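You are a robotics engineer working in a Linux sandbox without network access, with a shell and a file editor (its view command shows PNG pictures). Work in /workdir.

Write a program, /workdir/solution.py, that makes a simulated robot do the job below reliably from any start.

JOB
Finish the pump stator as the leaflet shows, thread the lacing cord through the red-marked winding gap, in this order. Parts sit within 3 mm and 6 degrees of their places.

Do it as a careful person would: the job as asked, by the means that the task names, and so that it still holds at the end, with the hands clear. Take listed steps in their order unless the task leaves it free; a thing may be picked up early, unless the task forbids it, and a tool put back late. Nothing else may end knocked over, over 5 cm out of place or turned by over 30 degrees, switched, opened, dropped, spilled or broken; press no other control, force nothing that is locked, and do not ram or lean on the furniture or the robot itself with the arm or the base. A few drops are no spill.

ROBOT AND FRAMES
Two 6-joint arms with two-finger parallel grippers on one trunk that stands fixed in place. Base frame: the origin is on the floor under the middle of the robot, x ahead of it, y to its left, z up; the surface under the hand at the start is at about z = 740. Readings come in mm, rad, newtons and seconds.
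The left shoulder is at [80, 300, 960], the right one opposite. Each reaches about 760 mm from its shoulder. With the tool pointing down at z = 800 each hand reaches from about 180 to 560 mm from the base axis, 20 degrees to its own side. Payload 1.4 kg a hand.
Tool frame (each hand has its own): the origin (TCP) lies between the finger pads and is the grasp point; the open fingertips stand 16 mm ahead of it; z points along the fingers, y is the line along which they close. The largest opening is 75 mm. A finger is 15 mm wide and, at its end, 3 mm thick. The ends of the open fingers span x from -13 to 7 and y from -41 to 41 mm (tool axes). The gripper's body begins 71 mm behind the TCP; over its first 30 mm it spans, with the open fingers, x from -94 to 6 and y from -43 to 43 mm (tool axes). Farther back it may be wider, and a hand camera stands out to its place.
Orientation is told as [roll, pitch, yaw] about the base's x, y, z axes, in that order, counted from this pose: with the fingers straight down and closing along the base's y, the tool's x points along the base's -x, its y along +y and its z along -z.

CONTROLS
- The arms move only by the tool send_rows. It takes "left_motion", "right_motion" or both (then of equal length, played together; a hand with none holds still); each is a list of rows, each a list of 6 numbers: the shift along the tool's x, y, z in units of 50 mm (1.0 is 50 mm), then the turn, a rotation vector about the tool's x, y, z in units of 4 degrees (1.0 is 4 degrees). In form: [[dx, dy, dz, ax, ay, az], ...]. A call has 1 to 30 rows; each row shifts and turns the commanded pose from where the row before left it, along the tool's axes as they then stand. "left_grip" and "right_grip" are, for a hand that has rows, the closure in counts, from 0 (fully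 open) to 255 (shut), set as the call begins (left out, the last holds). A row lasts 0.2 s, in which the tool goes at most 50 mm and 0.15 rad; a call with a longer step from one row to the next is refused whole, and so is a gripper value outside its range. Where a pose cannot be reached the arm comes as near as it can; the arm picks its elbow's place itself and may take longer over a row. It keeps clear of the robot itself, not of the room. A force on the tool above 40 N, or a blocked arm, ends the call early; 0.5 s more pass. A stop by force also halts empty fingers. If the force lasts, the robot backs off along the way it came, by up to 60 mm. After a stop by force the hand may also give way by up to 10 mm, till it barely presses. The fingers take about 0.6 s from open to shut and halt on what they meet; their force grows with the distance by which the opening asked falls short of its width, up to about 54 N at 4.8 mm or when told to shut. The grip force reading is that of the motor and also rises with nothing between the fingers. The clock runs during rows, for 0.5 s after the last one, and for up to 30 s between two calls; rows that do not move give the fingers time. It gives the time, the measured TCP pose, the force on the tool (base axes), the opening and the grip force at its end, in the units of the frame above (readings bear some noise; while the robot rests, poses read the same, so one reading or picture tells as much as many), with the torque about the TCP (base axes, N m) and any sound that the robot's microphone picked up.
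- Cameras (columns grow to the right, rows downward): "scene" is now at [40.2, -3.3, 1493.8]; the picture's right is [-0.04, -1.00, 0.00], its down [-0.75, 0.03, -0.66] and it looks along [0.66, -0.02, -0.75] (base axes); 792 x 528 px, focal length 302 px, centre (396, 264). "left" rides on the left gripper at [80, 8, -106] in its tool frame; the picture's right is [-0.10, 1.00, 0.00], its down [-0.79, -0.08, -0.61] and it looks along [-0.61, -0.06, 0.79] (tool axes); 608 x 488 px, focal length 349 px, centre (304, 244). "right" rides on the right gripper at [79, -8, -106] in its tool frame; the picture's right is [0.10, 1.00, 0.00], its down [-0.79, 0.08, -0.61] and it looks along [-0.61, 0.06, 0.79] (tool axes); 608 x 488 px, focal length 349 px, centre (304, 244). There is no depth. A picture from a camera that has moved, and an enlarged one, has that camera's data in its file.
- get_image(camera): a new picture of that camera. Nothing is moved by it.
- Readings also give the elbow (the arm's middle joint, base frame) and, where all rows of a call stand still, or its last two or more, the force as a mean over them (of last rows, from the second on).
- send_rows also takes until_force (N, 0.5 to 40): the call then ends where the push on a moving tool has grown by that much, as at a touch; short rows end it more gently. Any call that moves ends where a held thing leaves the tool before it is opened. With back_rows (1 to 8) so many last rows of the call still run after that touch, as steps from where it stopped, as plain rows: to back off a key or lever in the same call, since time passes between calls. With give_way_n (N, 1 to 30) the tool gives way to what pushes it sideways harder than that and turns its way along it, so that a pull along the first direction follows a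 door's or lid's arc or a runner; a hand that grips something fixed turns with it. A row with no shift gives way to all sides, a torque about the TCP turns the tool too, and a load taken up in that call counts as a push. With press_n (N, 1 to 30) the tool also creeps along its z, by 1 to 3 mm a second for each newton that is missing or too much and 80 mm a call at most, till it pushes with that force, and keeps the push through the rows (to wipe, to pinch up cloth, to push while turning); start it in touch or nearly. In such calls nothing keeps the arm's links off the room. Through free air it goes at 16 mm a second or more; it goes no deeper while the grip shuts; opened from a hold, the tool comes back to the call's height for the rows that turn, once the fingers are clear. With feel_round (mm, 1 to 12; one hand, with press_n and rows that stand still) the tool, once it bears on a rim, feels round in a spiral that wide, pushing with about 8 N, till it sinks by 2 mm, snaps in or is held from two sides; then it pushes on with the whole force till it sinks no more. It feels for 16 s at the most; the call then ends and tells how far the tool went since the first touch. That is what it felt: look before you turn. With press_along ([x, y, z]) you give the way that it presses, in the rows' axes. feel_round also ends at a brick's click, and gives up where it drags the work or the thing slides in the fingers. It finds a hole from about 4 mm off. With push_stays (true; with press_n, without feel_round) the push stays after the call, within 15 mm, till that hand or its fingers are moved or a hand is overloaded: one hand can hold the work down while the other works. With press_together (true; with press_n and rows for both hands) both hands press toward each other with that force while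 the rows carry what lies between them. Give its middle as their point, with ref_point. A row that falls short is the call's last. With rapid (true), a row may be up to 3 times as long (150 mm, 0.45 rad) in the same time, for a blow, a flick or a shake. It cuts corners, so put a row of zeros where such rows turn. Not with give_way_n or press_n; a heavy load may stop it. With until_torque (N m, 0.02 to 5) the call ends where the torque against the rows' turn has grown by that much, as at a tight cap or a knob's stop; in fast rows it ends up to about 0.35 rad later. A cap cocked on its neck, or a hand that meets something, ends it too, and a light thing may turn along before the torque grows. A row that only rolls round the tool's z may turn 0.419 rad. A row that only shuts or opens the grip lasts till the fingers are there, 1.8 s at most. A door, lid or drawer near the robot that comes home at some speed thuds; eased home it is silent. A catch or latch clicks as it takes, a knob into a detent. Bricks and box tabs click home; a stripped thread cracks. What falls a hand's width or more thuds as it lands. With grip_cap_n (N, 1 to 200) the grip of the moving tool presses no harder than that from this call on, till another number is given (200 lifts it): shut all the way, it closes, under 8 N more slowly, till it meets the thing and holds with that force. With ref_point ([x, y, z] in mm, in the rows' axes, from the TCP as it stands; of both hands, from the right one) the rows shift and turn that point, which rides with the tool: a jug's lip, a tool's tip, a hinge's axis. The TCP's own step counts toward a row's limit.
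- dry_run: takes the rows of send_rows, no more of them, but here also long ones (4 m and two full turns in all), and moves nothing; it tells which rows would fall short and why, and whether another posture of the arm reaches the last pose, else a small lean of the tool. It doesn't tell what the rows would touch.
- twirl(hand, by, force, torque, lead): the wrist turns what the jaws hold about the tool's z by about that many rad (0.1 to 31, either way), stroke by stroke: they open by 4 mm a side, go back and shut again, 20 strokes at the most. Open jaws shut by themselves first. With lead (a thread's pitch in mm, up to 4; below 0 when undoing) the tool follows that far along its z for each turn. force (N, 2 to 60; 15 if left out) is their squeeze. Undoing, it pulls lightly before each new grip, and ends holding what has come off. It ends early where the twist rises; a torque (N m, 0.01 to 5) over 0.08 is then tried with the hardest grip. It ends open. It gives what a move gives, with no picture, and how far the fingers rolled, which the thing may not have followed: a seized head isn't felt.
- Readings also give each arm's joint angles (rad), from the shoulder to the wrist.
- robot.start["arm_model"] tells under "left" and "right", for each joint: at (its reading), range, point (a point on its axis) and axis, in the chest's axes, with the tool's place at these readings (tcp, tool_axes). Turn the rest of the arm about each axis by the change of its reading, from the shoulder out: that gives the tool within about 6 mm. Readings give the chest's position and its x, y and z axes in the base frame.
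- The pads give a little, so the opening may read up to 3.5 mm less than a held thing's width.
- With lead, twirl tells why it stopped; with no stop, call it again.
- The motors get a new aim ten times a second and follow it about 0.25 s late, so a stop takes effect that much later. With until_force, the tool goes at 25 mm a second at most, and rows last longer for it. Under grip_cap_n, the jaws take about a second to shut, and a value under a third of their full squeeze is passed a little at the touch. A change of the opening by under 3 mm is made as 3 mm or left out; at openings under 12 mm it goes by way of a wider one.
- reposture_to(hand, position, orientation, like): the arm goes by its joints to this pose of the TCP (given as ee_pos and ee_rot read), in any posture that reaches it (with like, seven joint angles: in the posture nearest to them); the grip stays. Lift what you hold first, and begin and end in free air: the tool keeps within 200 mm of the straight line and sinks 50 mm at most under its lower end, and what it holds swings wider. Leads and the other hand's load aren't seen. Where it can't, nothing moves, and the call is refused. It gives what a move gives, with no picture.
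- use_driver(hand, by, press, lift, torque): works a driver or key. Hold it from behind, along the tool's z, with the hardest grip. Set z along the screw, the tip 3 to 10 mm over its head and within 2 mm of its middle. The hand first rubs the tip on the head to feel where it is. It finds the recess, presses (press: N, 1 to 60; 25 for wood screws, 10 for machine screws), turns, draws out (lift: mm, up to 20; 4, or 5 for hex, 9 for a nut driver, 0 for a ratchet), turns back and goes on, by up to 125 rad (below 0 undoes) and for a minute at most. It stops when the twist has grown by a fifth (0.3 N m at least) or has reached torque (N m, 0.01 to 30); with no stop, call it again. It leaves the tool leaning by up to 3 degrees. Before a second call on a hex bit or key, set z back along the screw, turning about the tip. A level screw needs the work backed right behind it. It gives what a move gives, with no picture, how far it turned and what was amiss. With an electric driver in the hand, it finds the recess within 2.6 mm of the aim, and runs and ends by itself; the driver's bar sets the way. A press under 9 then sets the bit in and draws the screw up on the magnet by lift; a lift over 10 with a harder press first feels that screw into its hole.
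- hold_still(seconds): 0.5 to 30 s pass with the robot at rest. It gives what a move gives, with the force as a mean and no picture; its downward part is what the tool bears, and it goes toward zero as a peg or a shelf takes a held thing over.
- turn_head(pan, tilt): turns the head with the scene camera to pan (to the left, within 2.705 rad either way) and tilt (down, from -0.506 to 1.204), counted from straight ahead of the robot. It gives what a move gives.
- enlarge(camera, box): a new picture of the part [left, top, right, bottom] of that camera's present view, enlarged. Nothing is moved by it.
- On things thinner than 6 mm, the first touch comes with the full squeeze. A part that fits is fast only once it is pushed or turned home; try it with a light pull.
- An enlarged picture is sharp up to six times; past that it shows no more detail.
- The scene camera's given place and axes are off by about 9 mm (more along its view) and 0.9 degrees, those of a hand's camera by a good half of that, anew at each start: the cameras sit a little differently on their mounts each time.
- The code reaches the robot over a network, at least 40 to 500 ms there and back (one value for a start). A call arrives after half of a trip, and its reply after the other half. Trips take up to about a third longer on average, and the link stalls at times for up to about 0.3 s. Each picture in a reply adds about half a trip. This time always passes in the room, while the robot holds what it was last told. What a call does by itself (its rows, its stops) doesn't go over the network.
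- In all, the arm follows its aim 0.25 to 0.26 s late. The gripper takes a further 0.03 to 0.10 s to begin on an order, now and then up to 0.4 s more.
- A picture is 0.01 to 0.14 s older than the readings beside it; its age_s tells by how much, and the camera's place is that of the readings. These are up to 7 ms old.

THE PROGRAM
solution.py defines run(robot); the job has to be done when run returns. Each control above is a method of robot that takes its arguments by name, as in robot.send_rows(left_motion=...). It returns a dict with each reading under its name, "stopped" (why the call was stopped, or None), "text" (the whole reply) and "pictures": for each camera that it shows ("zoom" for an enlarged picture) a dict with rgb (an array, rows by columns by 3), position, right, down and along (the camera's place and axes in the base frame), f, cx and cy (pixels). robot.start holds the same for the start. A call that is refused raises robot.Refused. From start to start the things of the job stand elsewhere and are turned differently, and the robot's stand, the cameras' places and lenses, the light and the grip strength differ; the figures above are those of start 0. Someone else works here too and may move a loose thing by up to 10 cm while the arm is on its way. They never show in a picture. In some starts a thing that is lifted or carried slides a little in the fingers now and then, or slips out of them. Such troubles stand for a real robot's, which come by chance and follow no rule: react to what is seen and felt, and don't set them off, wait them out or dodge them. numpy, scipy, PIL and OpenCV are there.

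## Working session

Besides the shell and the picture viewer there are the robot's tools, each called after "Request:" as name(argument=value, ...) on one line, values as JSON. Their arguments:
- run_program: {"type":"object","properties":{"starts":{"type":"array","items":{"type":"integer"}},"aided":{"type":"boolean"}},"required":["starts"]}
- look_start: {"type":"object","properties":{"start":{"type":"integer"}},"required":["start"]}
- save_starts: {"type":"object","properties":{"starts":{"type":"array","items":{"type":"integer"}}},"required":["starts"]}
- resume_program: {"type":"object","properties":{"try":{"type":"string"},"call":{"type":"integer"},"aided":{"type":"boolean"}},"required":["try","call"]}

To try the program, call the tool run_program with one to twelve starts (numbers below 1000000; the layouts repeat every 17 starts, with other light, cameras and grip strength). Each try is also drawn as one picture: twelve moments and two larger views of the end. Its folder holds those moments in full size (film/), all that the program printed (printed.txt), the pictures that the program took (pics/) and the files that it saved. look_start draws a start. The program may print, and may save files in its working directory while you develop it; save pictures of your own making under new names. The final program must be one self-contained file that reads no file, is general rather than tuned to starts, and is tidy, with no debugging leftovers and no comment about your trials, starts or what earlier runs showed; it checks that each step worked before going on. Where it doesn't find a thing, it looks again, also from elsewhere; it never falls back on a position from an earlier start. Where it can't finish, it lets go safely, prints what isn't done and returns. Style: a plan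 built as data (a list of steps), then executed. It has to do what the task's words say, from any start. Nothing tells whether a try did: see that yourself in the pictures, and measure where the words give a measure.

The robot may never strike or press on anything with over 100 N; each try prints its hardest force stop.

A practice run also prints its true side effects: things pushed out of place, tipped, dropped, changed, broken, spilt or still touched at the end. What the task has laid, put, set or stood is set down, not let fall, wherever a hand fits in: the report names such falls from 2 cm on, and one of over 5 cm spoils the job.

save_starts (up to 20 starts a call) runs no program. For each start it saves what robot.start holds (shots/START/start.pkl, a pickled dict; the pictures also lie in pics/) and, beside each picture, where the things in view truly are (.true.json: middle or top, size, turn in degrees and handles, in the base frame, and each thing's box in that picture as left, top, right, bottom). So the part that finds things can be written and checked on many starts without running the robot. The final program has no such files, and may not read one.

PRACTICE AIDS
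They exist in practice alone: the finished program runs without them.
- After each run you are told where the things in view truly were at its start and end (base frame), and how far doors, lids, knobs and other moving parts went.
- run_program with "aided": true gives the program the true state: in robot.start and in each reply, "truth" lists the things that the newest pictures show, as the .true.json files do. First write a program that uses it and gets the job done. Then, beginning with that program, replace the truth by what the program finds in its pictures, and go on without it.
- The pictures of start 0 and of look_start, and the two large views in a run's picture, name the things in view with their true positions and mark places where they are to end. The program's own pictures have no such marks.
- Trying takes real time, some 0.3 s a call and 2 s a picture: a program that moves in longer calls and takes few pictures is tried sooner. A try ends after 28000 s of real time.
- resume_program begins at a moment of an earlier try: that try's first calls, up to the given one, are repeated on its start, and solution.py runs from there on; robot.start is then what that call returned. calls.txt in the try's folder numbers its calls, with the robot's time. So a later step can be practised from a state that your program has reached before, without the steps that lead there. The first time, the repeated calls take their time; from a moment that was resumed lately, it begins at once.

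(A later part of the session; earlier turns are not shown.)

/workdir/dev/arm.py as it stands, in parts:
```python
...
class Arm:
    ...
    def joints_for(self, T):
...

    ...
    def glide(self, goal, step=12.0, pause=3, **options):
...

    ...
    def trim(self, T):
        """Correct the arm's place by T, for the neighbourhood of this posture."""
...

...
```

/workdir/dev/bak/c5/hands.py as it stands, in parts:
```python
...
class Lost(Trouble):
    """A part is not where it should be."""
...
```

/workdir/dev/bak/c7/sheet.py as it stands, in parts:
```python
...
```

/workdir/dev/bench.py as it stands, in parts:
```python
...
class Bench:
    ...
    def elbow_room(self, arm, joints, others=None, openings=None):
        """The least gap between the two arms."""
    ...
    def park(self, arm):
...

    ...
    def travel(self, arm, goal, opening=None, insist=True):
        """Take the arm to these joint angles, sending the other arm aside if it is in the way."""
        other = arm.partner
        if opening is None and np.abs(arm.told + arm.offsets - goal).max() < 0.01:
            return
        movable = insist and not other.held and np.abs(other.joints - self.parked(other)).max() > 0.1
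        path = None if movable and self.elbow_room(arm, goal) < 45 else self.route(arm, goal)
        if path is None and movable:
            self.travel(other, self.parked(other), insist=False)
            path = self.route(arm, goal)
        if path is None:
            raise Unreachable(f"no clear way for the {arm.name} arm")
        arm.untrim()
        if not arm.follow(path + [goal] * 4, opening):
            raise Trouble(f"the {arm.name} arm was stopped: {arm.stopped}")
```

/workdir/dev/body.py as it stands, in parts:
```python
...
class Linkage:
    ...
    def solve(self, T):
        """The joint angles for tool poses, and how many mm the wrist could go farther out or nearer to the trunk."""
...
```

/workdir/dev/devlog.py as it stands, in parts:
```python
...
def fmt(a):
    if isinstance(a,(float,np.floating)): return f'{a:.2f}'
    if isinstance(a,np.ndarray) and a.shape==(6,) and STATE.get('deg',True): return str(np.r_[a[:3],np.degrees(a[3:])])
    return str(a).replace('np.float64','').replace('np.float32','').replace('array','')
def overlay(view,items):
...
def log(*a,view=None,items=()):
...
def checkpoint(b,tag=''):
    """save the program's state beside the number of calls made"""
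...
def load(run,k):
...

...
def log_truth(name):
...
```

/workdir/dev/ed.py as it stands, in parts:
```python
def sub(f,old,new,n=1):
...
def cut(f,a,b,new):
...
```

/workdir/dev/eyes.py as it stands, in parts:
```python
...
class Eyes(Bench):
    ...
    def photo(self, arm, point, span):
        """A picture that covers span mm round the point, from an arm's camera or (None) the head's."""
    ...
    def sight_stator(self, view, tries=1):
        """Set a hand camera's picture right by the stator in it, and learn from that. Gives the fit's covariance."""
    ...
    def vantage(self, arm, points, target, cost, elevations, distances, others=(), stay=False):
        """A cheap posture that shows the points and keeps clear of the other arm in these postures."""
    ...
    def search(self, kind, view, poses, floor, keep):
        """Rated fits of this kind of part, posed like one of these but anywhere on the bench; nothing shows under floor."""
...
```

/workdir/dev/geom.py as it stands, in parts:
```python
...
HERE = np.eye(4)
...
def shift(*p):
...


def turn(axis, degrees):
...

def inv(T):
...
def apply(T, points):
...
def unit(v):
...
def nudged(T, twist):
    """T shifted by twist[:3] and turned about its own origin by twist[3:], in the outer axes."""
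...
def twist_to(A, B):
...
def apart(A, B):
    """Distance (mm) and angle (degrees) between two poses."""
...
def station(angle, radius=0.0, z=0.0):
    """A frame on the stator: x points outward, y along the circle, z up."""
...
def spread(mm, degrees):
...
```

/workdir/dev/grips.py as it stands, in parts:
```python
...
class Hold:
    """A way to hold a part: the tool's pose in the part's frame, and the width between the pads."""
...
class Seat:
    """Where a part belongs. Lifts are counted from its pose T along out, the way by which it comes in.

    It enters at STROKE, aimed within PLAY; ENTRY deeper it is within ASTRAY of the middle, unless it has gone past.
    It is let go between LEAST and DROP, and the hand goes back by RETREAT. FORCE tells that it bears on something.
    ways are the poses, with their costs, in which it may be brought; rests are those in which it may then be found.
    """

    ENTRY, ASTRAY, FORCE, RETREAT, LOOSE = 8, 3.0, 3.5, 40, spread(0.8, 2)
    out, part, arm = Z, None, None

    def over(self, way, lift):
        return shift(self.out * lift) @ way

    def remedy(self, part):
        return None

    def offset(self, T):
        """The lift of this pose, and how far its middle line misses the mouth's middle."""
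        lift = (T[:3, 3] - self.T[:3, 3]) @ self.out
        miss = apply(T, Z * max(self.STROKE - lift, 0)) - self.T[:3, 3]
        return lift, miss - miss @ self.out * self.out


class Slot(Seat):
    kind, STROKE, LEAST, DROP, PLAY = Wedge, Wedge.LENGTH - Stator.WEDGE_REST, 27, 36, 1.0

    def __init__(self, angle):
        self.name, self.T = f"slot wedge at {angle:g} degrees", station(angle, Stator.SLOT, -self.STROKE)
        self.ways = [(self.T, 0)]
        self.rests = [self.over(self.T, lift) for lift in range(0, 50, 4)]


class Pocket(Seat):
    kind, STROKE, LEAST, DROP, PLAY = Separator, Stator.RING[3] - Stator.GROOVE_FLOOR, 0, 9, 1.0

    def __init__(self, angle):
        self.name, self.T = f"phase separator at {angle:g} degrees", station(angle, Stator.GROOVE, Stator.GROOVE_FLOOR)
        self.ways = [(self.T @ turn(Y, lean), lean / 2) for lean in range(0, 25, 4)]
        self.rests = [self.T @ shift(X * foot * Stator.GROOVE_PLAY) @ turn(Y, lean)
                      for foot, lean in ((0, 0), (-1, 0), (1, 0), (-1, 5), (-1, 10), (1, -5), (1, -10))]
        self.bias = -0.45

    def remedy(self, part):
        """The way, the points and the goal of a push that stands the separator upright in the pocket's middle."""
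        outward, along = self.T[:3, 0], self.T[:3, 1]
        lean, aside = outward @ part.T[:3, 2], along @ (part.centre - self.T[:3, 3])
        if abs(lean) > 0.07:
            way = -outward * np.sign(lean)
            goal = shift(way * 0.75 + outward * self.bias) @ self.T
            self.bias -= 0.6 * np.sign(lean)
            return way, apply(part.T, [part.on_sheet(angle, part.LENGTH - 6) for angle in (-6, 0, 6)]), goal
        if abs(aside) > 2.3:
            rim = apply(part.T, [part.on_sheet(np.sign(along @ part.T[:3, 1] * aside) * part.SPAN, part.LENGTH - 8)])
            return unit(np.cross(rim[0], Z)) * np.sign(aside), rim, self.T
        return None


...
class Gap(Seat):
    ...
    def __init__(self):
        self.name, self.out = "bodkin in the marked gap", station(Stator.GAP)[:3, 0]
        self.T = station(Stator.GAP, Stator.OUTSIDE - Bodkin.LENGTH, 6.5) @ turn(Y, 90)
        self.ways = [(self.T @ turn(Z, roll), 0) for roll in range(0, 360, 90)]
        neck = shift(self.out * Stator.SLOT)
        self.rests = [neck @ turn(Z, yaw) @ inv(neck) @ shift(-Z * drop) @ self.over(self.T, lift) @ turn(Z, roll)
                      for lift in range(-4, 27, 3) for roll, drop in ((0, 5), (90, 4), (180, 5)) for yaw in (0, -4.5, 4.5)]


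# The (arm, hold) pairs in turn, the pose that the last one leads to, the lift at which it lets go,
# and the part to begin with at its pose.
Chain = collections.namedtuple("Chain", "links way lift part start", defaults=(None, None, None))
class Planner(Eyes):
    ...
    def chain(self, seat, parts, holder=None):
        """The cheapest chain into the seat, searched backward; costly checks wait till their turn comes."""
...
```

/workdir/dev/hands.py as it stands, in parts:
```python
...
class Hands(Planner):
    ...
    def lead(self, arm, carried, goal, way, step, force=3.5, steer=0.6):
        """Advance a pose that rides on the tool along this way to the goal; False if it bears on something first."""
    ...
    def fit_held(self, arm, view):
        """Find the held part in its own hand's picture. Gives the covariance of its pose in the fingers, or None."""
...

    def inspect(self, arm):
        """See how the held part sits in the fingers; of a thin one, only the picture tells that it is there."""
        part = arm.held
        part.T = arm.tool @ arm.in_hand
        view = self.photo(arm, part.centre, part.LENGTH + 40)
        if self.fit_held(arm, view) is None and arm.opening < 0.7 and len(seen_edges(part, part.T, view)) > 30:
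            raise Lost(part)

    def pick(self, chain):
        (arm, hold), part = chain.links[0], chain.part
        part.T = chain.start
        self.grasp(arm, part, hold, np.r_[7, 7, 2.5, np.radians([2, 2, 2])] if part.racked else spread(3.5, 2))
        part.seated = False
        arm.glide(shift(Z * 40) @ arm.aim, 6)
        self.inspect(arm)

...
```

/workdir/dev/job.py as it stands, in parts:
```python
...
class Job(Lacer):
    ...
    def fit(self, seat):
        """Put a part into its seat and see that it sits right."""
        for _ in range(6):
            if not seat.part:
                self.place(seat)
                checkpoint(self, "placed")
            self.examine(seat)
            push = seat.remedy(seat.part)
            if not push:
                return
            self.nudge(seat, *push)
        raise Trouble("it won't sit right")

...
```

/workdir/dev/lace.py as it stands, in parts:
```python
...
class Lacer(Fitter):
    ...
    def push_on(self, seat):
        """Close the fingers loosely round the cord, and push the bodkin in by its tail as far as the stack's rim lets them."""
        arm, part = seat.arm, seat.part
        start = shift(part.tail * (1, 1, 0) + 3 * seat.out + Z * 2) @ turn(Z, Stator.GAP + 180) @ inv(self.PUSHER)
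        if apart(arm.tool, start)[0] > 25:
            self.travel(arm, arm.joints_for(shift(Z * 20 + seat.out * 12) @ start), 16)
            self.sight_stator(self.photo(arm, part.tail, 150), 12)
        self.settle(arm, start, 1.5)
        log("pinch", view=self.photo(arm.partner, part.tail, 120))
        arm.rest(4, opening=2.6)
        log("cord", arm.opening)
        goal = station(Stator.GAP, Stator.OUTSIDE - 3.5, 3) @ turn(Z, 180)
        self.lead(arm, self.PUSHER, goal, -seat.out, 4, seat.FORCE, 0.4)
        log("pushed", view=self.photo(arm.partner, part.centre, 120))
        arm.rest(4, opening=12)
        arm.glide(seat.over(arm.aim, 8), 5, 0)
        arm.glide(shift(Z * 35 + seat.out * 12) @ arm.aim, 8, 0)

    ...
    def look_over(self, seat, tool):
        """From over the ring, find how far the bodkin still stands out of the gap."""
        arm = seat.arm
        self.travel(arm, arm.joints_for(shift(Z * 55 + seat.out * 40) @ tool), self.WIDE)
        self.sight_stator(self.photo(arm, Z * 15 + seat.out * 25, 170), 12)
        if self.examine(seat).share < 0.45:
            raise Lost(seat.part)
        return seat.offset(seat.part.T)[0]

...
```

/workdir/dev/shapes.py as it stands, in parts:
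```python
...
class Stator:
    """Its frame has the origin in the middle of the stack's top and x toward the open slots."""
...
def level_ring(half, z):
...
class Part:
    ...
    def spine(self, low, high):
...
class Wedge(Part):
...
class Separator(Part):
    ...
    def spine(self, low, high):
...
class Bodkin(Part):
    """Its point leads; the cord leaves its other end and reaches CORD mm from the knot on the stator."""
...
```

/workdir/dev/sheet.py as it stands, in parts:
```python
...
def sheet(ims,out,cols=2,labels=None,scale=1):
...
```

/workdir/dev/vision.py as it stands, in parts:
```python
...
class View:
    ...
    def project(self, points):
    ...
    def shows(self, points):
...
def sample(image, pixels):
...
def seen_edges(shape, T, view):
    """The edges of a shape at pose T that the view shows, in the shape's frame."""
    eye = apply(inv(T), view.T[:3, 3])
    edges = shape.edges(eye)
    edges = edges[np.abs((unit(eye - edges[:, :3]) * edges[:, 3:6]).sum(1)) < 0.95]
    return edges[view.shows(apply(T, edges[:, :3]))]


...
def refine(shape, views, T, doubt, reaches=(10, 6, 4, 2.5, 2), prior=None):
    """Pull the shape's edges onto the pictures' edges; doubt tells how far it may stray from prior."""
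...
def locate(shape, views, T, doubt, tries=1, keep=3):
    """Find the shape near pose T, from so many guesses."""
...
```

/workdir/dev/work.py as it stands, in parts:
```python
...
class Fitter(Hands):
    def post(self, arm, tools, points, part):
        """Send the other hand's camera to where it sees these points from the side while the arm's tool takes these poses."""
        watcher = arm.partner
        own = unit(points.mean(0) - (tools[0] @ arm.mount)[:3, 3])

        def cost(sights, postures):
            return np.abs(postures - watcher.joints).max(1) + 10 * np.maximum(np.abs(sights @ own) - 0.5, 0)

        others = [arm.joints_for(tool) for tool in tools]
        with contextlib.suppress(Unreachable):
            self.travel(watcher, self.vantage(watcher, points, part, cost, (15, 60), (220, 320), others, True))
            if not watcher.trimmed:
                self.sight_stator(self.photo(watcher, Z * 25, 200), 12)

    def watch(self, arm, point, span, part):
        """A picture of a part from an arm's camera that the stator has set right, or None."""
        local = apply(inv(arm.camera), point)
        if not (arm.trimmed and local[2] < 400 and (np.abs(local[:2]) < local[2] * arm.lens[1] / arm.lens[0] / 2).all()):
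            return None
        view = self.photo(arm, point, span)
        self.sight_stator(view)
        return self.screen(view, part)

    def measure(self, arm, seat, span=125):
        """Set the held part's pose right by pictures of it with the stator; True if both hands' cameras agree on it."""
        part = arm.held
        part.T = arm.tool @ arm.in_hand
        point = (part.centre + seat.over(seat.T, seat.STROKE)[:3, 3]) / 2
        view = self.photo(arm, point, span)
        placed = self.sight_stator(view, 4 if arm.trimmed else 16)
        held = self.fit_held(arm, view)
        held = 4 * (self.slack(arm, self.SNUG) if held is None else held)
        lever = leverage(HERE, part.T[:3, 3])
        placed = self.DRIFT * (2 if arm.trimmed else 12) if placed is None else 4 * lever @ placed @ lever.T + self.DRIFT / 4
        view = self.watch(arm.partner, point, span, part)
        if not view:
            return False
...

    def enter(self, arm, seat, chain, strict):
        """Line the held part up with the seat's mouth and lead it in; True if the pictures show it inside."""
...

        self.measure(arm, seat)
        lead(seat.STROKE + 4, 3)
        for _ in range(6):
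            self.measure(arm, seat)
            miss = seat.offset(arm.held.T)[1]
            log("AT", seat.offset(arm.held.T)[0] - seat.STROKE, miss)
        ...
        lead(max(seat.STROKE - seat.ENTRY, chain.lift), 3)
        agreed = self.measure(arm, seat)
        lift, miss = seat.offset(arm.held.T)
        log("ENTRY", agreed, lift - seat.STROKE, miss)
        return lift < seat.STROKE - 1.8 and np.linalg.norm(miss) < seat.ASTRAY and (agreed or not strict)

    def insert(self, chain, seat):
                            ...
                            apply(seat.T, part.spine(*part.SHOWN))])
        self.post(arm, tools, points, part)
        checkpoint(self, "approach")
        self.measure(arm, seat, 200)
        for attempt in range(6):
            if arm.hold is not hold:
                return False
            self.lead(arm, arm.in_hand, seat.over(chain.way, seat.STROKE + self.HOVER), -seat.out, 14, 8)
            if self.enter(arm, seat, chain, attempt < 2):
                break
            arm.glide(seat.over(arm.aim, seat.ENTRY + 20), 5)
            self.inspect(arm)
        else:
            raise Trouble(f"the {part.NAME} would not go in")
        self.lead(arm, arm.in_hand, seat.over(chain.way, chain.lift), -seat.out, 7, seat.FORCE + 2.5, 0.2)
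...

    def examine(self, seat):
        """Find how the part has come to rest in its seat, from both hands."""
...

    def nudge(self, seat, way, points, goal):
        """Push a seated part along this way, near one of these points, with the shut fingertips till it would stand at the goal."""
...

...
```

```bash
cd /workdir/dev; cat > /tmp/e.py <<'E'
from ed import *
sub('bench.py','self.elbow_room(arm, goal) < 45','self.elbow_room(arm, goal) < 70')
# seats
sub('grips.py','''    ways are the poses, with their costs, in which it may be brought; rests are those in which it may then be found.
    """

    ENTRY, ASTRAY, FORCE, RETREAT, LOOSE = 8, 3.0, 3.5, 40, spread(0.8, 2)
    out, part, arm = Z, None, None

    def over(self, way, lift):
        return shift(self.out * lift) @ way

    def remedy(self, part):
        return None
''','''    ways are the poses, with their costs, in which it may be brought; rests are those in which it may then be found.
    The other hand's camera helps once it has been tried ALONE times.
    """

    ENTRY, ASTRAY, FORCE, RETREAT, LOOSE, ALONE = 8, 3.0, 3.5, 40, spread(0.8, 2), 0
    out, part, arm, watched = Z, None, None, False

    def over(self, way, lift):
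        return shift(self.out * lift) @ way

    def find(self, views):
        """The pose in which these pictures show its part at rest, or None."""
        likely = sorted(self.rests, key=lambda T: -refine(self.part, views, T, self.LOOSE, (8, 4)).merit)[:8]
        fit = max((refine(self.part, views, T, self.LOOSE, (8, 5, 3, 2)) for T in likely), key=lambda fit: fit.merit)
        log("SEATED", fit.share, fit.count, twist_to(HERE, inv(self.T) @ fit.T))
        return fit.T if fit.share > 0.45 and fit.count >= 20 else None

    def remedy(self, part):
        """The way, the points and the goal of the push that sets the part right, if it needs one."""
        if self.offset(part.T)[0] > 2.8:
            return -Z, apply(part.T, level_ring(np.multiply(part.HALF, 0.7), part.LENGTH)), self.T
        return None
''')
cut('grips.py','class Slot(Seat):','class Pocket(Seat):','''class Slot(Seat):
    kind, STROKE, LEAST, DROP, PLAY, ALONE = Wedge, Wedge.LENGTH - Stator.WEDGE_REST, 27, 36, 1.0, 2

    def __init__(self, angle):
        self.name, self.T = f"slot wedge at {angle:g} degrees", station(angle, Stator.SLOT, -self.STROKE)
        self.ways = [(self.T, 0)]

    def find(self, views):
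        """Seen across the bore, a wedge is an even dark red in front of the striped copper; find where that ends."""
        lifts = np.arange(-6, 45, 0.5)
        face = apply(self.T, [[(-Wedge.HALF[0], y, Wedge.LENGTH + lift) for y in np.linspace(-2.6, 2.6, 13)] for lift in lifts])
        tops = []
        for view in views:
            if unit(self.T[:3, 3] + Z * self.STROKE - view.T[:3, 3]) @ self.T[:3, 0] > 0.6 and view.shows(face[:16, 6]).all():
                colour = np.log(sample(view.plain, view.project(face)[0]) + 6)
                even = (colour.mean(2).std(1) < 0.2) & ((colour[..., 0] - colour[..., 1]).mean(1) > 0.7)
                tops.append(lifts[np.argmin(even)])
        tops = [top for top in tops if top > -4]
        log("SEATED", tops)
        return self.over(self.T, max(min(tops) - 2, 0)) if tops else None


''')
sub('grips.py','''        """The way, the points and the goal of a push that stands the separator upright in the pocket's middle."""
''','')
sub('grips.py','''        self.rests = [neck @ turn''','''        self.rests = [neck @ turn''')
sub('grips.py','''                      for lift in range(-4, 27, 3) for roll, drop in ((0, 5), (90, 4), (180, 5)) for yaw in (0, -4.5, 4.5)]
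''','''                      for lift in range(-4, 27, 3) for roll, drop in ((0, 5), (90, 4), (180, 5)) for yaw in (0, -4.5, 4.5)]

    def remedy(self, part):
        return None
''')
# hands
cut('hands.py','    def inspect(self, arm):','    def pick(self, chain):','''    def inspect(self, arm):
        """See how the held part sits in the fingers."""
        arm.held.T = arm.tool @ arm.in_hand
        self.fit_held(arm, self.photo(arm, arm.held.centre, arm.held.LENGTH + 40))

''')
# work
cut('work.py','    def post(self, arm, tools, points, part):','    def watch(','''    def post(self, arm, tools, points, part, stay=True):
        """Send the other hand's camera to where it sees these points from the side while the arm's tool takes these poses."""
        watcher = arm.partner
        own = unit(points.mean(0) - (tools[0] @ arm.mount)[:3, 3])
        near = watcher.joints + self.chance.normal(0, 0.5, 6) * (not stay)

        def cost(sights, postures):
            return np.abs(postures - near).max(1) + 10 * np.maximum(np.abs(sights @ own) - 0.5, 0)

        others = [arm.joints_for(tool) for tool in tools] + [arm.joints]
        try:
            self.travel(watcher, self.vantage(watcher, points, part, cost, (15, 60), (220, 320), others, stay), insist=False)
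        except Unreachable:
            self.park(watcher)
        else:
            if not watcher.trimmed:
                self.sight_stator(self.photo(watcher, Z * 25, 200), 12)

''')
sub('work.py','''"""Set the held part's pose right by pictures of it with the stator; True if both hands' cameras agree on it."""''','''"""Set the held part's pose right by pictures of it with the stator."""''')
cut('work.py','        view = self.watch(arm.partner, point, span, part)\n        if not view:','    def enter(','''        view = seat.watched and self.watch(arm.partner, point, span, part)
        if not view:
            return
        fit, slack = locate(part, [view], part.T, placed + held, 3), self.slack(arm, self.SLID)
        if fit.share < 0.75 and seat.offset(part.T)[0] > seat.STROKE + 8:
            other = locate(part, [view], part.T, placed + slack, 12)
            log("  wide", fit.share, fit.merit, "->", other.share, other.merit, twist_to(part.T, other.T))
            if other.share > 0.8 and other.merit > fit.merit + 0.2:
                fit, held = other, slack
        miss = twist_to(part.T, fit.T)
        log("watched", fit.share, fit.count, miss, view=view, items=[(part, fit.T)])
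        if fit.share > 0.6 and fit.count >= 20:
            arm.trim(nudged(part.T, placed @ np.linalg.solve(placed + held, miss)) @ inv(part.T))
            arm.in_hand, part.T = inv(arm.tool) @ fit.T, fit.T
            if held is slack and (np.array(apart(inv(arm.hold.T), arm.in_hand)) > (3, 5)).any():
                log("SLID by watcher")
                arm.hold = Hold(inv(arm.in_hand), arm.hold.width)

''')
sub('work.py','def enter(self, arm, seat, chain, strict):','def enter(self, arm, seat, chain):')
sub('work.py','''        agreed = self.measure(arm, seat)
        lift, miss = seat.offset(arm.held.T)
        log("ENTRY", agreed, lift - seat.STROKE, miss)
        return lift < seat.STROKE - 1.8 and np.linalg.norm(miss) < seat.ASTRAY and (agreed or not strict)
''','''        self.measure(arm, seat)
        lift, miss = seat.offset(arm.held.T)
        log("ENTRY", lift < seat.STROKE - 1.8 and np.linalg.norm(miss) < seat.ASTRAY, lift - seat.STROKE, miss)
        return lift < seat.STROKE - 1.8 and np.linalg.norm(miss) < seat.ASTRAY
''')
cut('work.py','        self.post(arm, tools, points, part)\n','            arm.glide(seat.over(arm.aim, seat.ENTRY + 20), 5)','''        checkpoint(self, "approach")
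        for attempt in range(6):
            seat.watched = attempt >= seat.ALONE
            if seat.watched:
                self.post(arm, tools, points, part, attempt % 2 == 0)
            self.measure(arm, seat, 200)
            if arm.hold is not hold:
                return False
            self.lead(arm, arm.in_hand, seat.over(chain.way, seat.STROKE + self.HOVER), -seat.out, 14, 8)
            if self.enter(arm, seat, chain):
                break
''')
sub('work.py','''            arm.glide(seat.over(arm.aim, seat.ENTRY + 20), 5)
            self.inspect(arm)
''','''            arm.glide(seat.over(arm.aim, seat.ENTRY + 25), 5)
''')
cut('work.py','    def examine(self, seat):','    def nudge(','''    def look_across(self, arm, seat):
        """Take a camera to where it sees a seat across the bore."""
        way = apply(turn(Z, self.chance.uniform(-25, 25)), unit(seat.T[:3, 3] * (1, 1, 0)))
        points = apply(seat.T, seat.part.spine(*seat.part.SHOWN))
        with contextlib.suppress(Unreachable):
            self.travel(arm, self.vantage(arm, points, seat.part, lambda sights, _: -sights @ way, (25, 50), (170, 260),
                                          [arm.partner.joints]), insist=False)
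            self.sight_stator(self.photo(arm, Z * 25, 200), 12)

    def examine(self, seat, lookers):
        """Find how the part has come to rest in its seat; where it doesn't show, these arms look from elsewhere in turn."""
        part = seat.part
        point = apply(seat.T, Z * np.mean(part.SHOWN))
        for looker in (None, *lookers):
            if looker:
                self.look_across(looker, seat)
            views = [self.watch(arm, point, 130, part) for arm in self.arms if looker or seat.watched or arm is seat.arm]
            T = seat.find([view for view in views if view])
            for view in filter(None, views):
                log("examine", view.arm.name, view=view, items=[(part, seat.T if T is None else T)])
            log_truth(part.NAME)
            if T is not None:
                part.T = T
                return
        raise Lost(part)

''')
# lace
sub('lace.py','''        if self.examine(seat).share < 0.45:
            raise Lost(seat.part)
''','''        self.examine(seat, [arm.partner] * 3)
''')
sub('lace.py','''        arm, part = seat.arm, seat.part
        ways = [np.array''','''        arm, part = seat.arm, seat.part
        self.park(arm.partner)
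        ways = [np.array''')
sub('job.py','''            if not seat.part:
''','''            if not (seat.part and seat.part.seated):
''')
sub('job.py','self.examine(seat)','self.examine(seat, (seat.arm.partner, seat.arm) * 2)')
sub('vision.py','''    edges = edges[np.abs((unit(eye - edges[:, :3]) * edges[:, 3:6]).sum(1)) < 0.95]
''','''    endwise = np.abs((unit(eye - edges[:, :3]) * edges[:, 3:6]).sum(1))
    edges = edges[endwise < (0.95 if (endwise < 0.95).mean() > 0.5 else 0.998)]
''')
E
./py /tmp/e.py; cat > /tmp/wv.py <<'E'
import devlog,time,traceback,builtins,re,glob
devlog.STATE['offline']=True
from job import *
builtins.log=lambda *a,**k: print(*a[1:],end=' ')
for s in (36,41,42,45,50):
    run=f'024_start{s}'; step=0
    for l in open(f'/workdir/runs/{run}/log.txt'):
        w=l.split()
        if '=====' in l: step=int(w[4])
        if 5<=step<=10 and len(w)>4 and w[3]=='examine':
            v=devlog.load(run,int(re.search(r'\[ov(\d+)',l).group(1))); 
            print(s,step,w[4],end=': ')
            for k in (step,step+1):
                if k<=10:
                    seat=Slot(Stator.OPEN_SLOTS[::-1][k-5]); seat.find([v])
            print(end=' | ')
    print()
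E
./py /tmp/wv.py | sed 's/np.float64//g'
```

```text
36 5 left: [] []  | 36 5 right: [(1.5)] []  | 
41 5 left: [(1.0)] []  | 41 6 left: [(1.0)] []  | 41 7 left: [(1.5)] []  | 41 7 right: [] []  | 41 8 left: [(0.5)] []  | 41 8 right: [] []  | 41 9 left: [(1.5)] []  | 41 9 right: [] []  | 41 10 left: [(1.5)]  | 41 10 right: []  | 
42 5 left: [] []  | 42 5 right: [(1.5)] []  | 42 6 left: [] []  | 42 6 right: [(1.0)] []  | 42 7 left: [(1.0)] []  | 42 8 left: [(0.5)] []  | 42 8 right: [] []  | 42 9 left: [(1.5)] []  | 42 9 right: [] []  | 42 10 left: []  | 42 10 right: []  | 
45 5 left: [] []  | 45 5 right: [(1.0)] []  | 45 6 left: [] []  | 45 6 right: [(1.0)] []  | 45 7 left: [] []  | 45 7 right: [(0.5)] []  | 45 8 left: [(0.5)] []  | 45 9 left: [(0.5)] []  | 45 9 right: [] []  | 45 10 left: [(1.0)]  | 45 10 right: []  | 
50 5 left: [(1.0)] []  | 50 6 left: [(1.0)] []  | 50 7 left: [(0.5)] []  | 50 7 right: [] []  | 50 8 left: [(1.0)] []  | 50 8 right: [] []  | 50 9 left: [(0.5)] []  | 50 9 right: [] []  | 50 10 left: [(1.0)]  | 50 10 right: []  | 
```

```bash
cd /workdir/dev; ./lg 024_start42 "===== 10" 30 150 | grep "examine\|RELEASE\|TRUTH"; for s in 41 42 45; do ./lg 024_start$s "===== 17" 60 200 | grep "look \|closed\|rests\|chain\|TRUTH\|study" | head -14 | cut -c1-190; done
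```

```text
 4759 c1427 t2580 rests 0.61 106 [-5.94  6.71  1.55 -0.04 -0.02  0.26] [ov820]
 4765 c1427 t2580 study [(0, (0.74), (0.9), ([ -70.6, -169.5,  -88.6]), ([ 0.99, -0.03,  0.14])), (0, (0.44), (0.46), ([ -69.4, -164.6,  -90. ]), ([-0.03, -0.98,  0.2 ])), (0, (0.75), (0.9),
 4773 c1429 t2590 rests 0.48 64 [ 0.17 -2.5  -3.54 -0.15 -0.    0.52] [ov822]
 4775 c1429 t2590 study [((1.04), (0.4), (0.44), ([ -71.2, -169.6,  -80.5]), ([-0.95,  0.04,  0.3 ])), ((1.03), (0.37), (0.4), ([ -71.3, -169.1,  -77.7]), ([ 0.95, -0.02,  0.3 ])), ((0.56), 
 4775 c1429 t2590 TRUTH lacing bodkin [ -76. -164.  -81.] t18 y-95 
 4778 c1429 t2590 chain 3.50 [('right', 71)] 9.00 
 4789 c1431 t2600 look right lacing bodkin 0.87 131 [-2.02  2.88  1.34 -0.96  0.21  0.02] [0.75 1.92 1.88] [ov824]
 4793 c1434 t2605 look right lacing bodkin 0.29 8 [-0.4   0.85 -1.49  0.4  -0.02 -0.26] [0.62 1.71 0.75] [ov825]
 4799 c1436 t2609 closed 0.00 [-0.27  0.68 -0.51 -0.25 -0.02 -0.17] [ 0.71 -0.05  0.15] 
 4807 c1439 t2612 chain 3.50 [('right', 71)] 9.00 
 4814 c1441 t2619 look right lacing bodkin 0.08 12 [ 0.71  0.25 -0.26 -0.98 -0.16 -0.76] [1.81 2.24 2.55] [ov827]
 4818 c1443 t2621 look right lacing bodkin 0.07 10 [-1.49  0.5   1.1  -0.8  -0.21 -0.88] [2.4  3.3  2.67] [ov828]
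 4835 c1448 t2634 rests 0.58 117 [-5.87  6.76  3.49 -0.04 -0.01  0.1 ] [ov831]
 4841 c1448 t2634 study [(0, (0.64), (0.8), ([ -91.6, -167.9,  -95.8]), ([1.  , 0.  , 0.01])), (0, (0.43), (0.52), ([ -91.7, -167.3,  -95.3]), ([-0.  , -1.  , -0.01])), (0, (0.8), (1.0), ([ 
 2380 c888 t1587 rests 0.65 145 [ 0.58 -1.58  1.67  0.12  0.16  0.58] [ov588]
 2388 c888 t1587 study [(0, (0.63), (0.65), ([ -67.4, -162.6,  -85.6]), ([ 1.  ,  0.01, -0.01])), (0, (0.33), (0.34), ([ -66.6, -163.2,  -88.8]), ([-0.03, -1.  , -0.01])), (0, (0.58), (0.59)
 2397 c890 t1598 rests 0.65 142 [-2.41 -0.31  3.66 -0.09  0.11  0.41] [ov590]
 2401 c890 t1598 study [((0.91), (0.54), (0.63), ([ -68.5, -162. ,  -81. ]), ([ 1.  ,  0.  , -0.01])), ((0.86), (0.55), (0.61), ([ -69.2, -162.7,  -80.5]), ([-1.  , -0.  , -0.01])), ((0.61),
 2401 c890 t1598 TRUTH lacing bodkin [ -69. -161.  -80.] t0 y-93 
 2404 c890 t1598 chain 5.36 [('right', 18)] 12.00 
 2414 c892 t1608 look right lacing bodkin 0.82 109 [-1.7  -0.04 -2.42 -0.2  -0.02  0.32] [0.9  1.85 1.5 ] [ov592]
 2421 c896 t1615 look right lacing bodkin 0.61 19 [-1.15 -0.5  -0.19 -0.15  0.03 -0.1 ] [0.22 1.77 0.42] [ov593]
 2427 c899 t1620 closed 3.60 [-0.69  0.6  -0.47  0.39 -0.08 -0.21] [-1.59  0.1   0.5 ] 
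 2438 c901 t1623 chain 3.42 [('right', 102)] 12.00 
 2378 c868 t1645 rests 0.75 136 [ 0.46 -0.41  1.02 -0.04 -0.04  0.17] [ov565]
 2384 c868 t1645 study [(0, (0.69), (0.79), ([ -68.8, -151.4,  -86.3]), ([ 1.  , -0.01, -0.02])), (0, (0.36), (0.35), ([ -69.8, -151. ,  -83.6]), ([ 0.02, -1.  , -0.01])), (0, (0.62), (0.68)
 2394 c870 t1655 rests 0.65 100 [ 1.56 -0.92 -1.45 -0.09 -0.01  0.16] [ov567]
 2396 c870 t1655 study [((0.99), (0.76), (0.86), ([ -70.6, -151. ,  -79.5]), ([ 1.  , -0.01, -0.01])), ((0.92), (0.75), (0.84), ([ -70.6, -151. ,  -79.5]), ([-1.  ,  0.01, -0.01])), ((0.7), 
 2396 c870 t1655 TRUTH lacing bodkin [ -69. -152.  -80.] t0 y-89 
 2399 c870 t1655 chain 6.98 [('right', 18)] 12.00 
 2410 c872 t1666 look right lacing bodkin 0.81 126 [ 0.64 -1.17 -2.37 -0.08 -0.16 -0.3 ] [0.76 1.48 1.25] [ov569]
 2417 c876 t1673 look right lacing bodkin 0.62 49 [-0.16 -0.22  0.42 -0.23 -0.06 -0.03] [0.33 1.43 0.42] [ov570]
 2426 c880 t1682 closed 3.50 [-0.8   0.01 -0.13  0.23 -0.18  0.31] [ 0.22 -0.14  0.21] 
 2438 c882 t1684 chain 3.86 [('right', 102)] 12.00 
 2612 c918 t1748 TRUTH lbo a-135.7 r57.3 z1 t0 y-137 
```

```bash
cd /workdir/dev; ./lg 024_start42 "===== 10" 70 150 | grep "examine\|RELEASE\|TRUTH"; cat > /tmp/bv.py <<'E'
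import devlog,time,traceback,builtins,re,glob
devlog.STATE['offline']=True
from job import *
from sheet import sheet
ims=[];names=[]
for run,k0,k in (('024_start41',824,825),('024_start42',592,593),('024_start45',569,570)):
    T=devlog.load(run,k0).items[0][1]; v=devlog.load(run,k); part=Bodkin(T)
    for d in (spread(1.5,0.7),spread(3,1.5)):
        fit=locate(part,[v],T,d,8); print(run,fit.share,fit.count,fit.merit,devlog.fmt(twist_to(T,fit.T)),np.sqrt(np.diag(fit.covariance))[:3])
    ims+=[devlog.overlay(v,[]),devlog.overlay(v,[(part,fit.T)])]; names+=[run,'fit']
sheet(ims,'/tmp/s.png',2,names,0.8)
E
./py /tmp/bv.py
```

```text
024_start41 0.4583333333333333 55 0.42677543798609113 [-3.42 -0.24 -0.91  0.44 -0.08 -0.17] [0.26 1.38 0.56]
024_start41 0.4583333333333333 55 0.43859550096773753 [-3.6  -0.11 -0.94  0.75 -0.03 -0.04] [0.29 2.62 1.02]
024_start42 0.5333333333333333 64 0.45659500422896765 [-0.39  0.03  0.17  0.1   0.01 -0.16] [0.21 1.43 0.43]
024_start42 0.4666666666666667 56 0.4450269026041801 [-1.29  0.1  -0.34 -0.35  0.04  0.65] [0.22 2.75 0.61]
024_start45 0.6153846153846154 48 0.49818704232882627 [-0.27  0.14  0.34 -0.19 -0.02  0.05] [0.39 1.42 0.46]
024_start45 0.7105263157894737 54 0.5591379247150561 [-0.78  0.13  0.24 -0.31 -0.03  0.54] [0.33 2.76 0.69]
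```

View /tmp/s.png

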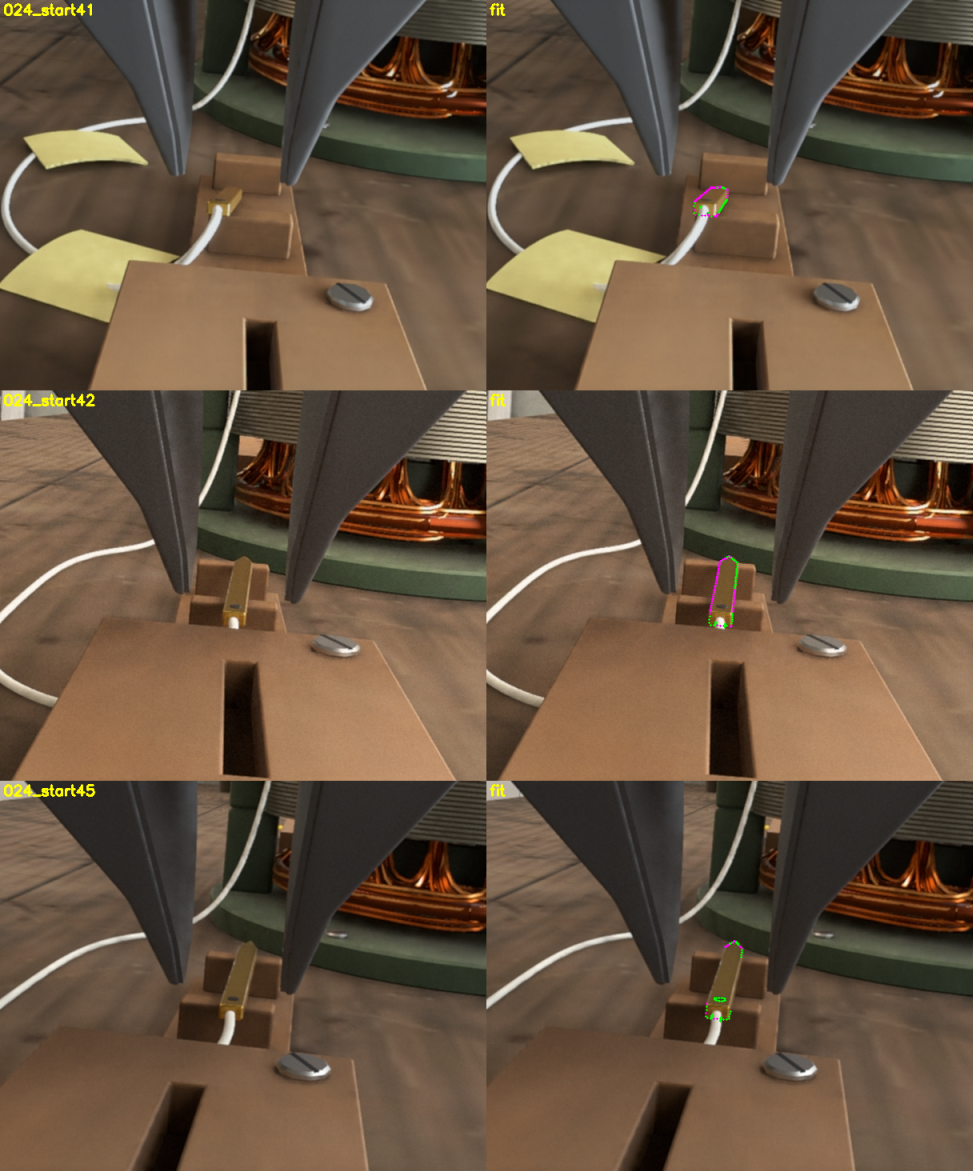

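```bash
cd /workdir/runs; grep " rests " */log.txt | cut -c1-130; grep -n "examine" 024_start42/log.txt | sed -n 10,12p | cut -c1-150
```

```text
023_start20/log.txt:  139 c36 t106 rests 0.72 163 [-1.26 -0.88  1.14 -0.06 -0.07  0.29] [ov14]
023_start20/log.txt:  164 c38 t120 rests 0.76 152 [-1.33 -3.37 -0.29 -0.09  0.03  0.39] [ov16]
023_start20/log.txt:  245 c58 t177 rests 0.75 130 [-6.31  3.44  3.24 -0.03 -0.01  0.73] [ov21]
023_start20/log.txt:  264 c60 t189 rests 0.81 158 [-1.5  -3.37 -0.36 -0.1   0.03  0.41] [ov23]
023_start20/log.txt:  330 c80 t238 rests 0.84 142 [-6.74  5.38  3.81 -0.05  0.03  0.95] [ov28]
023_start20/log.txt:  349 c82 t249 rests 0.79 162 [-1.25 -3.03 -0.73 -0.18  0.07  0.3 ] [ov30]
023_start27/log.txt:  752 c216 t408 rests 0.00 0 [0. 0. 0. 0. 0. 0.] [ov126]
023_start27/log.txt: 1009 c250 t510 rests 0.00 0 [0. 0. 0. 0. 0. 0.] [ov148]
023_start27/log.txt: 1071 c260 t535 rests 0.00 0 [0. 0. 0. 0. 0. 0.] [ov154]
023_start27/log.txt: 1080 c262 t539 rests 0.00 0 [0. 0. 0. 0. 0. 0.] [ov156]
023_start27/log.txt: 1257 c285 t611 rests 0.00 0 [0. 0. 0. 0. 0. 0.] [ov173]
023_start27/log.txt: 1265 c287 t614 rests 0.00 0 [0. 0. 0. 0. 0. 0.] [ov175]
023_start27/log.txt: 1455 c313 t696 rests 0.00 0 [0. 0. 0. 0. 0. 0.] [ov191]
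023_start27/log.txt: 1544 c325 t733 rests 0.00 0 [0. 0. 0. 0. 0. 0.] [ov200]
023_start27/log.txt: 1555 c327 t738 rests 0.00 0 [0. 0. 0. 0. 0. 0.] [ov202]
023_start27/log.txt: 1656 c342 t785 rests 0.00 0 [0. 0. 0. 0. 0. 0.] [ov211]
023_start33/log.txt:  213 c46 t146 rests 0.89 143 [-3.17 -5.35  2.76  0.02 -0.14 -0.22] [ov23]
023_start33/log.txt:  238 c48 t161 rests 0.78 170 [-1.22 -4.12  1.8  -0.13 -0.25  0.15] [ov25]
023_start33/log.txt:  364 c74 t249 rests 0.00 0 [0. 0. 0. 0. 0. 0.] [ov35]
023_start33/log.txt:  399 c81 t270 rests 0.91 158 [-2.62 -4.72  2.4  -0.03 -0.19 -0.08] [ov41]
023_start33/log.txt:  423 c83 t283 rests 0.82 179 [-1.58 -4.4   2.1  -0.01 -0.31  0.2 ] [ov43]
023_start33/log.txt:  548 c111 t365 rests 0.00 0 [0. 0. 0. 0. 0. 0.] [ov53]
023_start33/log.txt:  593 c121 t396 rests 0.88 145 [-2.39 -3.57  0.82 -0.06 -0.07  0.51] [ov60]
023_start33/log.txt:  614 c123 t407 rests 0.83 162 [-1.8  -1.82  0.31 -0.11  0.03  0.13] [ov62]
023_start33/log.txt:  720 c142 t481 rests 0.96 146 [-3.54 -5.41  2.9   0.01 -0.16 -0.21] [ov68]
023_start33/log.txt:  745 c144 t496 rests 0.85 186 [-1.29 -3.01  2.99  0.05 -0.15  0.19] [ov70]
023_start33/log.txt:  822 c157 t549 rests 0.98 137 [-3.29 -5.34  2.34  0.04 -0.09 -0.13] [ov78]
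023_start33/log.txt:  844 c159 t563 rests 0.85 180 [-1.17 -4.55  1.54 -0.1  -0.24  0.23] [ov80]
023_start33/log.txt:  963 c188 t645 rests 0.91 145 [-2.93 -4.37  2.8  -0.02 -0.12 -0.12] [ov94]
023_start33/log.txt:  984 c190 t658 rests 0.79 174 [-0.97 -3.5   2.69  0.07  0.02  0.24] [ov96]
023_start33/log.txt: 1110 c219 t740 rests 0.90 144 [-3.08 -3.6   2.88 -0.03 -0.11 -0.11] [ov110]
023_start33/log.txt: 1132 c221 t754 rests 0.75 160 [-1.83 -2.71  2.65 -0.14 -0.09  0.12] [ov112]
023_start33/log.txt: 1281 c251 t850 rests 0.91 146 [-3.52 -4.82  2.73 -0.02 -0.17 -0.15] [ov127]
023_start33/log.txt: 1303 c253 t863 rests 0.72 151 [-1.9  -3.34  1.52 -0.07 -0.05  0.  ] [ov129]
023_start33/log.txt: 1541 c307 t1024 rests 0.00 0 [0. 0. 0. 0. 0. 0.] [ov158]
024_start41/log.txt:  885 c387 t616 rests 0.00 0 [0. 0. 0. 0. 0. 0.] [ov200]
024_start41/log.txt:  937 c395 t641 rests 0.00 0 [0. 0. 0. 0. 0. 0.] [ov204]
024_start41/log.txt:  950 c397 t647 rests 0.00 0 [0. 0. 0. 0. 0. 0.] [ov206]
024_start41/log.txt: 1073 c417 t710 rests 0.00 0 [0. 0. 0. 0. 0. 0.] [ov213]
024_start41/log.txt: 1086 c419 t716 rests 0.00 0 [0. 0. 0. 0. 0. 0.] [ov215]
024_start41/log.txt: 1184 c439 t763 rests 0.61 11 [-8.06 -0.   -0.44 -0.    0.    0.  ] [ov222]
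024_start41/log.txt: 1197 c441 t769 rests 0.94 17 [-6.47  1.02 -2.31 -0.02 -0.01  0.31] [ov224]
024_start41/log.txt: 1300 c462 t817 rests 0.47 34 [-6.4   0.35  1.14 -0.01 -0.04  0.05] [ov232]
024_start41/log.txt: 1312 c464 t822 rests 0.56 30 [-8.31 -0.52 -0.81 -0.    0.    0.22] [ov234]
024_start41/log.txt: 1401 c483 t866 rests 0.64 14 [-8.44 -0.01  0.38 -0.01 -0.01  0.08] [ov241]
024_start41/log.txt: 1411 c485 t872 rests 0.76 52 [-6.94  1.47  1.51 -0.    0.03  0.1 ] [ov243]
024_start41/log.txt: 1601 c539 t962 rests 0.46 18 [-8.15 -0.03  0.37 -0.01 -0.01  0.17] [ov278]
024_start41/log.txt: 1613 c541 t968 rests 1.00 19 [-5.89  2.75 -2.88 -0.   -0.01  0.26] [ov280]
024_start41/log.txt: 1730 c559 t1028 rests 0.50 36 [-8.46  0.72  1.47 -0.02 -0.03  0.1 ] [ov287]
024_start41/log.txt: 1740 c561 t1033 rests 0.71 45 [-5.92  2.73 -2.74 -0.05  0.    0.5 ] [ov289]
024_start41/log.txt: 1773 c567 t1051 rests 0.00 0 [0. 0. 0. 0. 0. 0.] [ov293]
024_start41/log.txt: 1778 c569 t1054 rests 0.00 0 [0. 0. 0. 0. 0. 0.] [ov295]
024_start41/log.txt: 1848 c586 t1096 rests 0.49 47 [-7.72  0.65  1.04 -0.01  0.01  0.08] [ov306]
024_start41/log.txt: 1857 c588 t1102 rests 0.70 50 [-6.41  3.4  -2.78 -0.04 -0.    0.5 ] [ov308]
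024_start41/log.txt: 1934 c607 t1147 rests 0.80 78 [-6.13  6.96  1.62 -0.02 -0.03  0.06] [ov315]
024_start41/log.txt: 1943 c609 t1153 rests 0.41 59 [-6.74  0.02 -0.51  0.01 -0.07 -0.65] [ov317]
024_start41/log.txt: 1965 c612 t1167 rests 0.00 0 [0. 0. 0. 0. 0. 0.] [ov319]
024_start41/log.txt: 1971 c614 t1170 rests 0.00 0 [0. 0. 0. 0. 0. 0.] [ov321]
024_start41/log.txt: 2140 c671 t1267 rests 0.67 88 [-6.09  6.57  1.11 -0.01  0.01  0.09] [ov356]
024_start41/log.txt: 2149 c673 t1273 rests 0.23 25 [-0.55  0.08  0.19 -0.    0.01  0.07] [ov358]
024_start41/log.txt: 2323 c730 t1370 rests 0.70 81 [-6.47  6.71  1.22 -0.02 -0.04  0.15] [ov393]
024_start41/log.txt: 2335 c732 t1377 rests 0.64 69 [-6.19  3.86 -1.55 -0.03  0.02  0.45] [ov395]
024_start41/log.txt: 2433 c751 t1422 rests 0.52 85 [-8.62  1.23  0.71  0.01 -0.04  0.16] [ov402]
024_start41/log.txt: 2445 c753 t1427 rests 0.45 86 [-6.29  4.03  0.26 -0.03 -0.   -0.2 ] [ov404]
024_start41/log.txt: 2666 c809 t1521 rests 0.60 104 [-6.74  6.71  1.32 -0.02 -0.02  0.09] [ov439]
024_start41/log.txt: 2677 c811 t1525 rests 0.42 84 [-7.02  4.49  0.64  0.01  0.03 -0.09] [ov441]
024_start41/log.txt: 2888 c869 t1616 rests 0.54 88 [-8.28  1.45  0.99  0.08 -0.03  0.21] [ov477]
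024_start41/log.txt: 2898 c871 t1622 rests 0.45 88 [-6.44  4.48  0.86  0.14  0.06 -0.2 ] [ov479]
024_start41/log.txt: 2991 c891 t1675 rests 0.55 102 [-6.12  6.82  1.12  0.02 -0.02 -0.1 ] [ov486]
024_start41/log.txt: 3000 c893 t1680 rests 0.43 85 [-7.17  4.37  0.38  0.05  0.03 -0.02] [ov488]
024_start41/log.txt: 3023 c896 t1692 rests 0.00 0 [0. 0. 0. 0. 0. 0.] [ov490]
024_start41/log.txt: 3030 c898 t1695 rests 0.00 0 [0. 0. 0. 0. 0. 0.] [ov492]
024_start41/log.txt: 3210 c955 t1795 rests 0.52 84 [-8.67  1.01  1.24  0.   -0.03  0.16] [ov527]
024_start41/log.txt: 3220 c957 t1800 rests 0.41 81 [-6.08  4.19  0.91  0.08  0.02 -0.31] [ov529]
024_start41/log.txt: 3405 c1014 t1898 rests 0.60 104 [-6.47  7.01  1.39  0.01 -0.01  0.05] [ov564]
024_start41/log.txt: 3413 c1016 t1902 rests 0.39 77 [-6.39  4.24  0.72  0.04  0.02 -0.27] [ov566]
024_start41/log.txt: 3432 c1019 t1915 rests 0.00 0 [0. 0. 0. 0. 0. 0.] [ov568]
024_start41/log.txt: 3437 c1021 t1917 rests 0.00 0 [0. 0. 0. 0. 0. 0.] [ov570]
024_start41/log.txt: 3627 c1078 t2012 rests 0.65 108 [-6.    7.01  0.87 -0.01  0.    0.04] [ov605]
024_start41/log.txt: 3638 c1080 t2017 rests 0.44 87 [-6.02  4.62  0.7   0.15  0.09 -0.2 ] [ov607]
024_start41/log.txt: 3859 c1137 t2118 rests 0.60 87 [-9.25  1.28  1.01 -0.01 -0.02  0.2 ] [ov642]
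024_start41/log.txt: 3869 c1139 t2122 rests 0.41 81 [-6.52  4.44  0.39  0.03 -0.   -0.18] [ov644]
024_start41/log.txt: 4066 c1196 t2220 rests 0.52 95 [-6.74  1.43  1.45  0.19  0.02  0.1 ] [ov679]
024_start41/log.txt: 4074 c1198 t2224 rests 0.43 84 [-6.05  4.4   0.29  0.01  0.   -0.25] [ov681]
024_start41/log.txt: 4094 c1201 t2237 rests 0.00 0 [0. 0. 0. 0. 0. 0.] [ov683]
024_start41/log.txt: 4100 c1203 t2240 rests 0.00 0 [0. 0. 0. 0. 0. 0.] [ov685]
024_start41/log.txt: 4759 c1427 t2580 rests 0.61 106 [-5.94  6.71  1.55 -0.04 -0.02  0.26] [ov820]
024_start41/log.txt: 4773 c1429 t2590 rests 0.48 64 [ 0.17 -2.5  -3.54 -0.15 -0.    0.52] [ov822]
024_start41/log.txt: 4835 c1448 t2634 rests 0.58 117 [-5.87  6.76  3.49 -0.04 -0.01  0.1 ] [ov831]
024_start41/log.txt: 4851 c1450 t2645 rests 0.46 85 [-3.86  4.57 -2.15 -0.08 -0.01  0.43] [ov833]
024_start42/log.txt: 2380 c888 t1587 rests 0.65 145 [ 0.58 -1.58  1.67  0.12  0.16  0.58] [ov588]
024_start42/log.txt: 2397 c890 t1598 rests 0.65 142 [-2.41 -0.31  3.66 -0.09  0.11  0.41] [ov590]
024_start45/log.txt: 2378 c868 t1645 rests 0.75 136 [ 0.46 -0.41  1.02 -0.04 -0.04  0.17] [ov565]
024_start45/log.txt: 2394 c870 t1655 rests 0.65 100 [ 1.56 -0.92 -1.45 -0.09 -0.01  0.16] [ov567]
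024_start50/log.txt: 1137 c470 t771 rests 0.00 0 [0. 0. 0. 0. 0. 0.] [ov260]
024_start50/log.txt: 1253 c524 t859 rests 0.00 0 [0. 0. 0. 0. 0. 0.] [ov295]
024_start50/log.txt: 1345 c568 t929 rests 0.00 0 [0. 0. 0. 0. 0. 0.] [ov323]
024_start50/log.txt: 1373 c580 t952 rests 0.00 0 [0. 0. 0. 0. 0. 0.] [ov332]
024_start50/log.txt: 1483 c634 t1038 rests 0.00 0 [0. 0. 0. 0. 0. 0.] [ov367]
024_start50/log.txt: 1597 c688 t1126 rests 0.00 0 [0. 0. 0. 0. 0. 0.] [ov402]
024_start50/log.txt: 1711 c742 t1214 rests 0.00 0 [0. 0. 0. 0. 0. 0.] [ov437]
024_start50/log.txt: 1811 c796 t1301 rests 0.00 0 [0. 0. 0. 0. 0. 0.] [ov472]
024_start50/log.txt: 1906 c850 t1388 rests 0.00 0 [0. 0. 0. 0. 0. 0.] [ov507]
024_start50/log.txt: 1949 c876 t1426 rests 0.00 0 [0. 0. 0. 0. 0. 0.] [ov526]
024_start50/log.txt: 1954 c878 t1430 rests 0.00 0 [0. 0. 0. 0. 0. 0.] [ov528]
024_start50/log.txt: 2059 c918 t1515 rests 0.00 0 [0. 0. 0. 0. 0. 0.] [ov556]
024_start50/log.txt: 2159 c973 t1608 rests 0.00 0 [0. 0. 0. 0. 0. 0.] [ov591]
024_start50/log.txt: 2206 c999 t1658 rests 0.00 0 [0. 0. 0. 0. 0. 0.] [ov605]
024_start50/log.txt: 2261 c1030 t1705 rests 0.00 0 [0. 0. 0. 0. 0. 0.] [ov628]
024_start50/log.txt: 2356 c1085 t1794 rests 0.00 0 [0. 0. 0. 0. 0. 0.] [ov663]
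024_start50/log.txt: 2898 c1289 t2131 rests 0.86 37 [-1.23  1.96  0.66 -0.01 -0.01  0.05] [ov767]
024_start50/log.txt: 2901 c1291 t2135 rests 0.00 0 [0. 0. 0. 0. 0. 0.] [ov769]
024_start50/log.txt: 2909 c1295 t2142 rests 0.79 81 [-0.29  3.39 -2.99 -0.05  0.    0.44] [ov772]
024_start50/log.txt: 2930 c1297 t2157 rests 0.75 85 [ 3.07  2.15 -1.43 -0.08 -0.03  0.11] [ov774]
826: 1342 c497 t843 examine left [(0.55), (0.36), (0.25), (0.28), (0.26), (0.22), (0.22), (0.2)] [ov356]
827: 1342 c497 t843 examine right [(0.55), (0.36), (0.25), (0.28), (0.26), (0.22), (0.22), (0.2)] [ov357]
910: 1533 c558 t958 examine left [(0.71), (0.52), (0.51), (0.44), (0.42), (0.4), (0.12)] [ov388]
```

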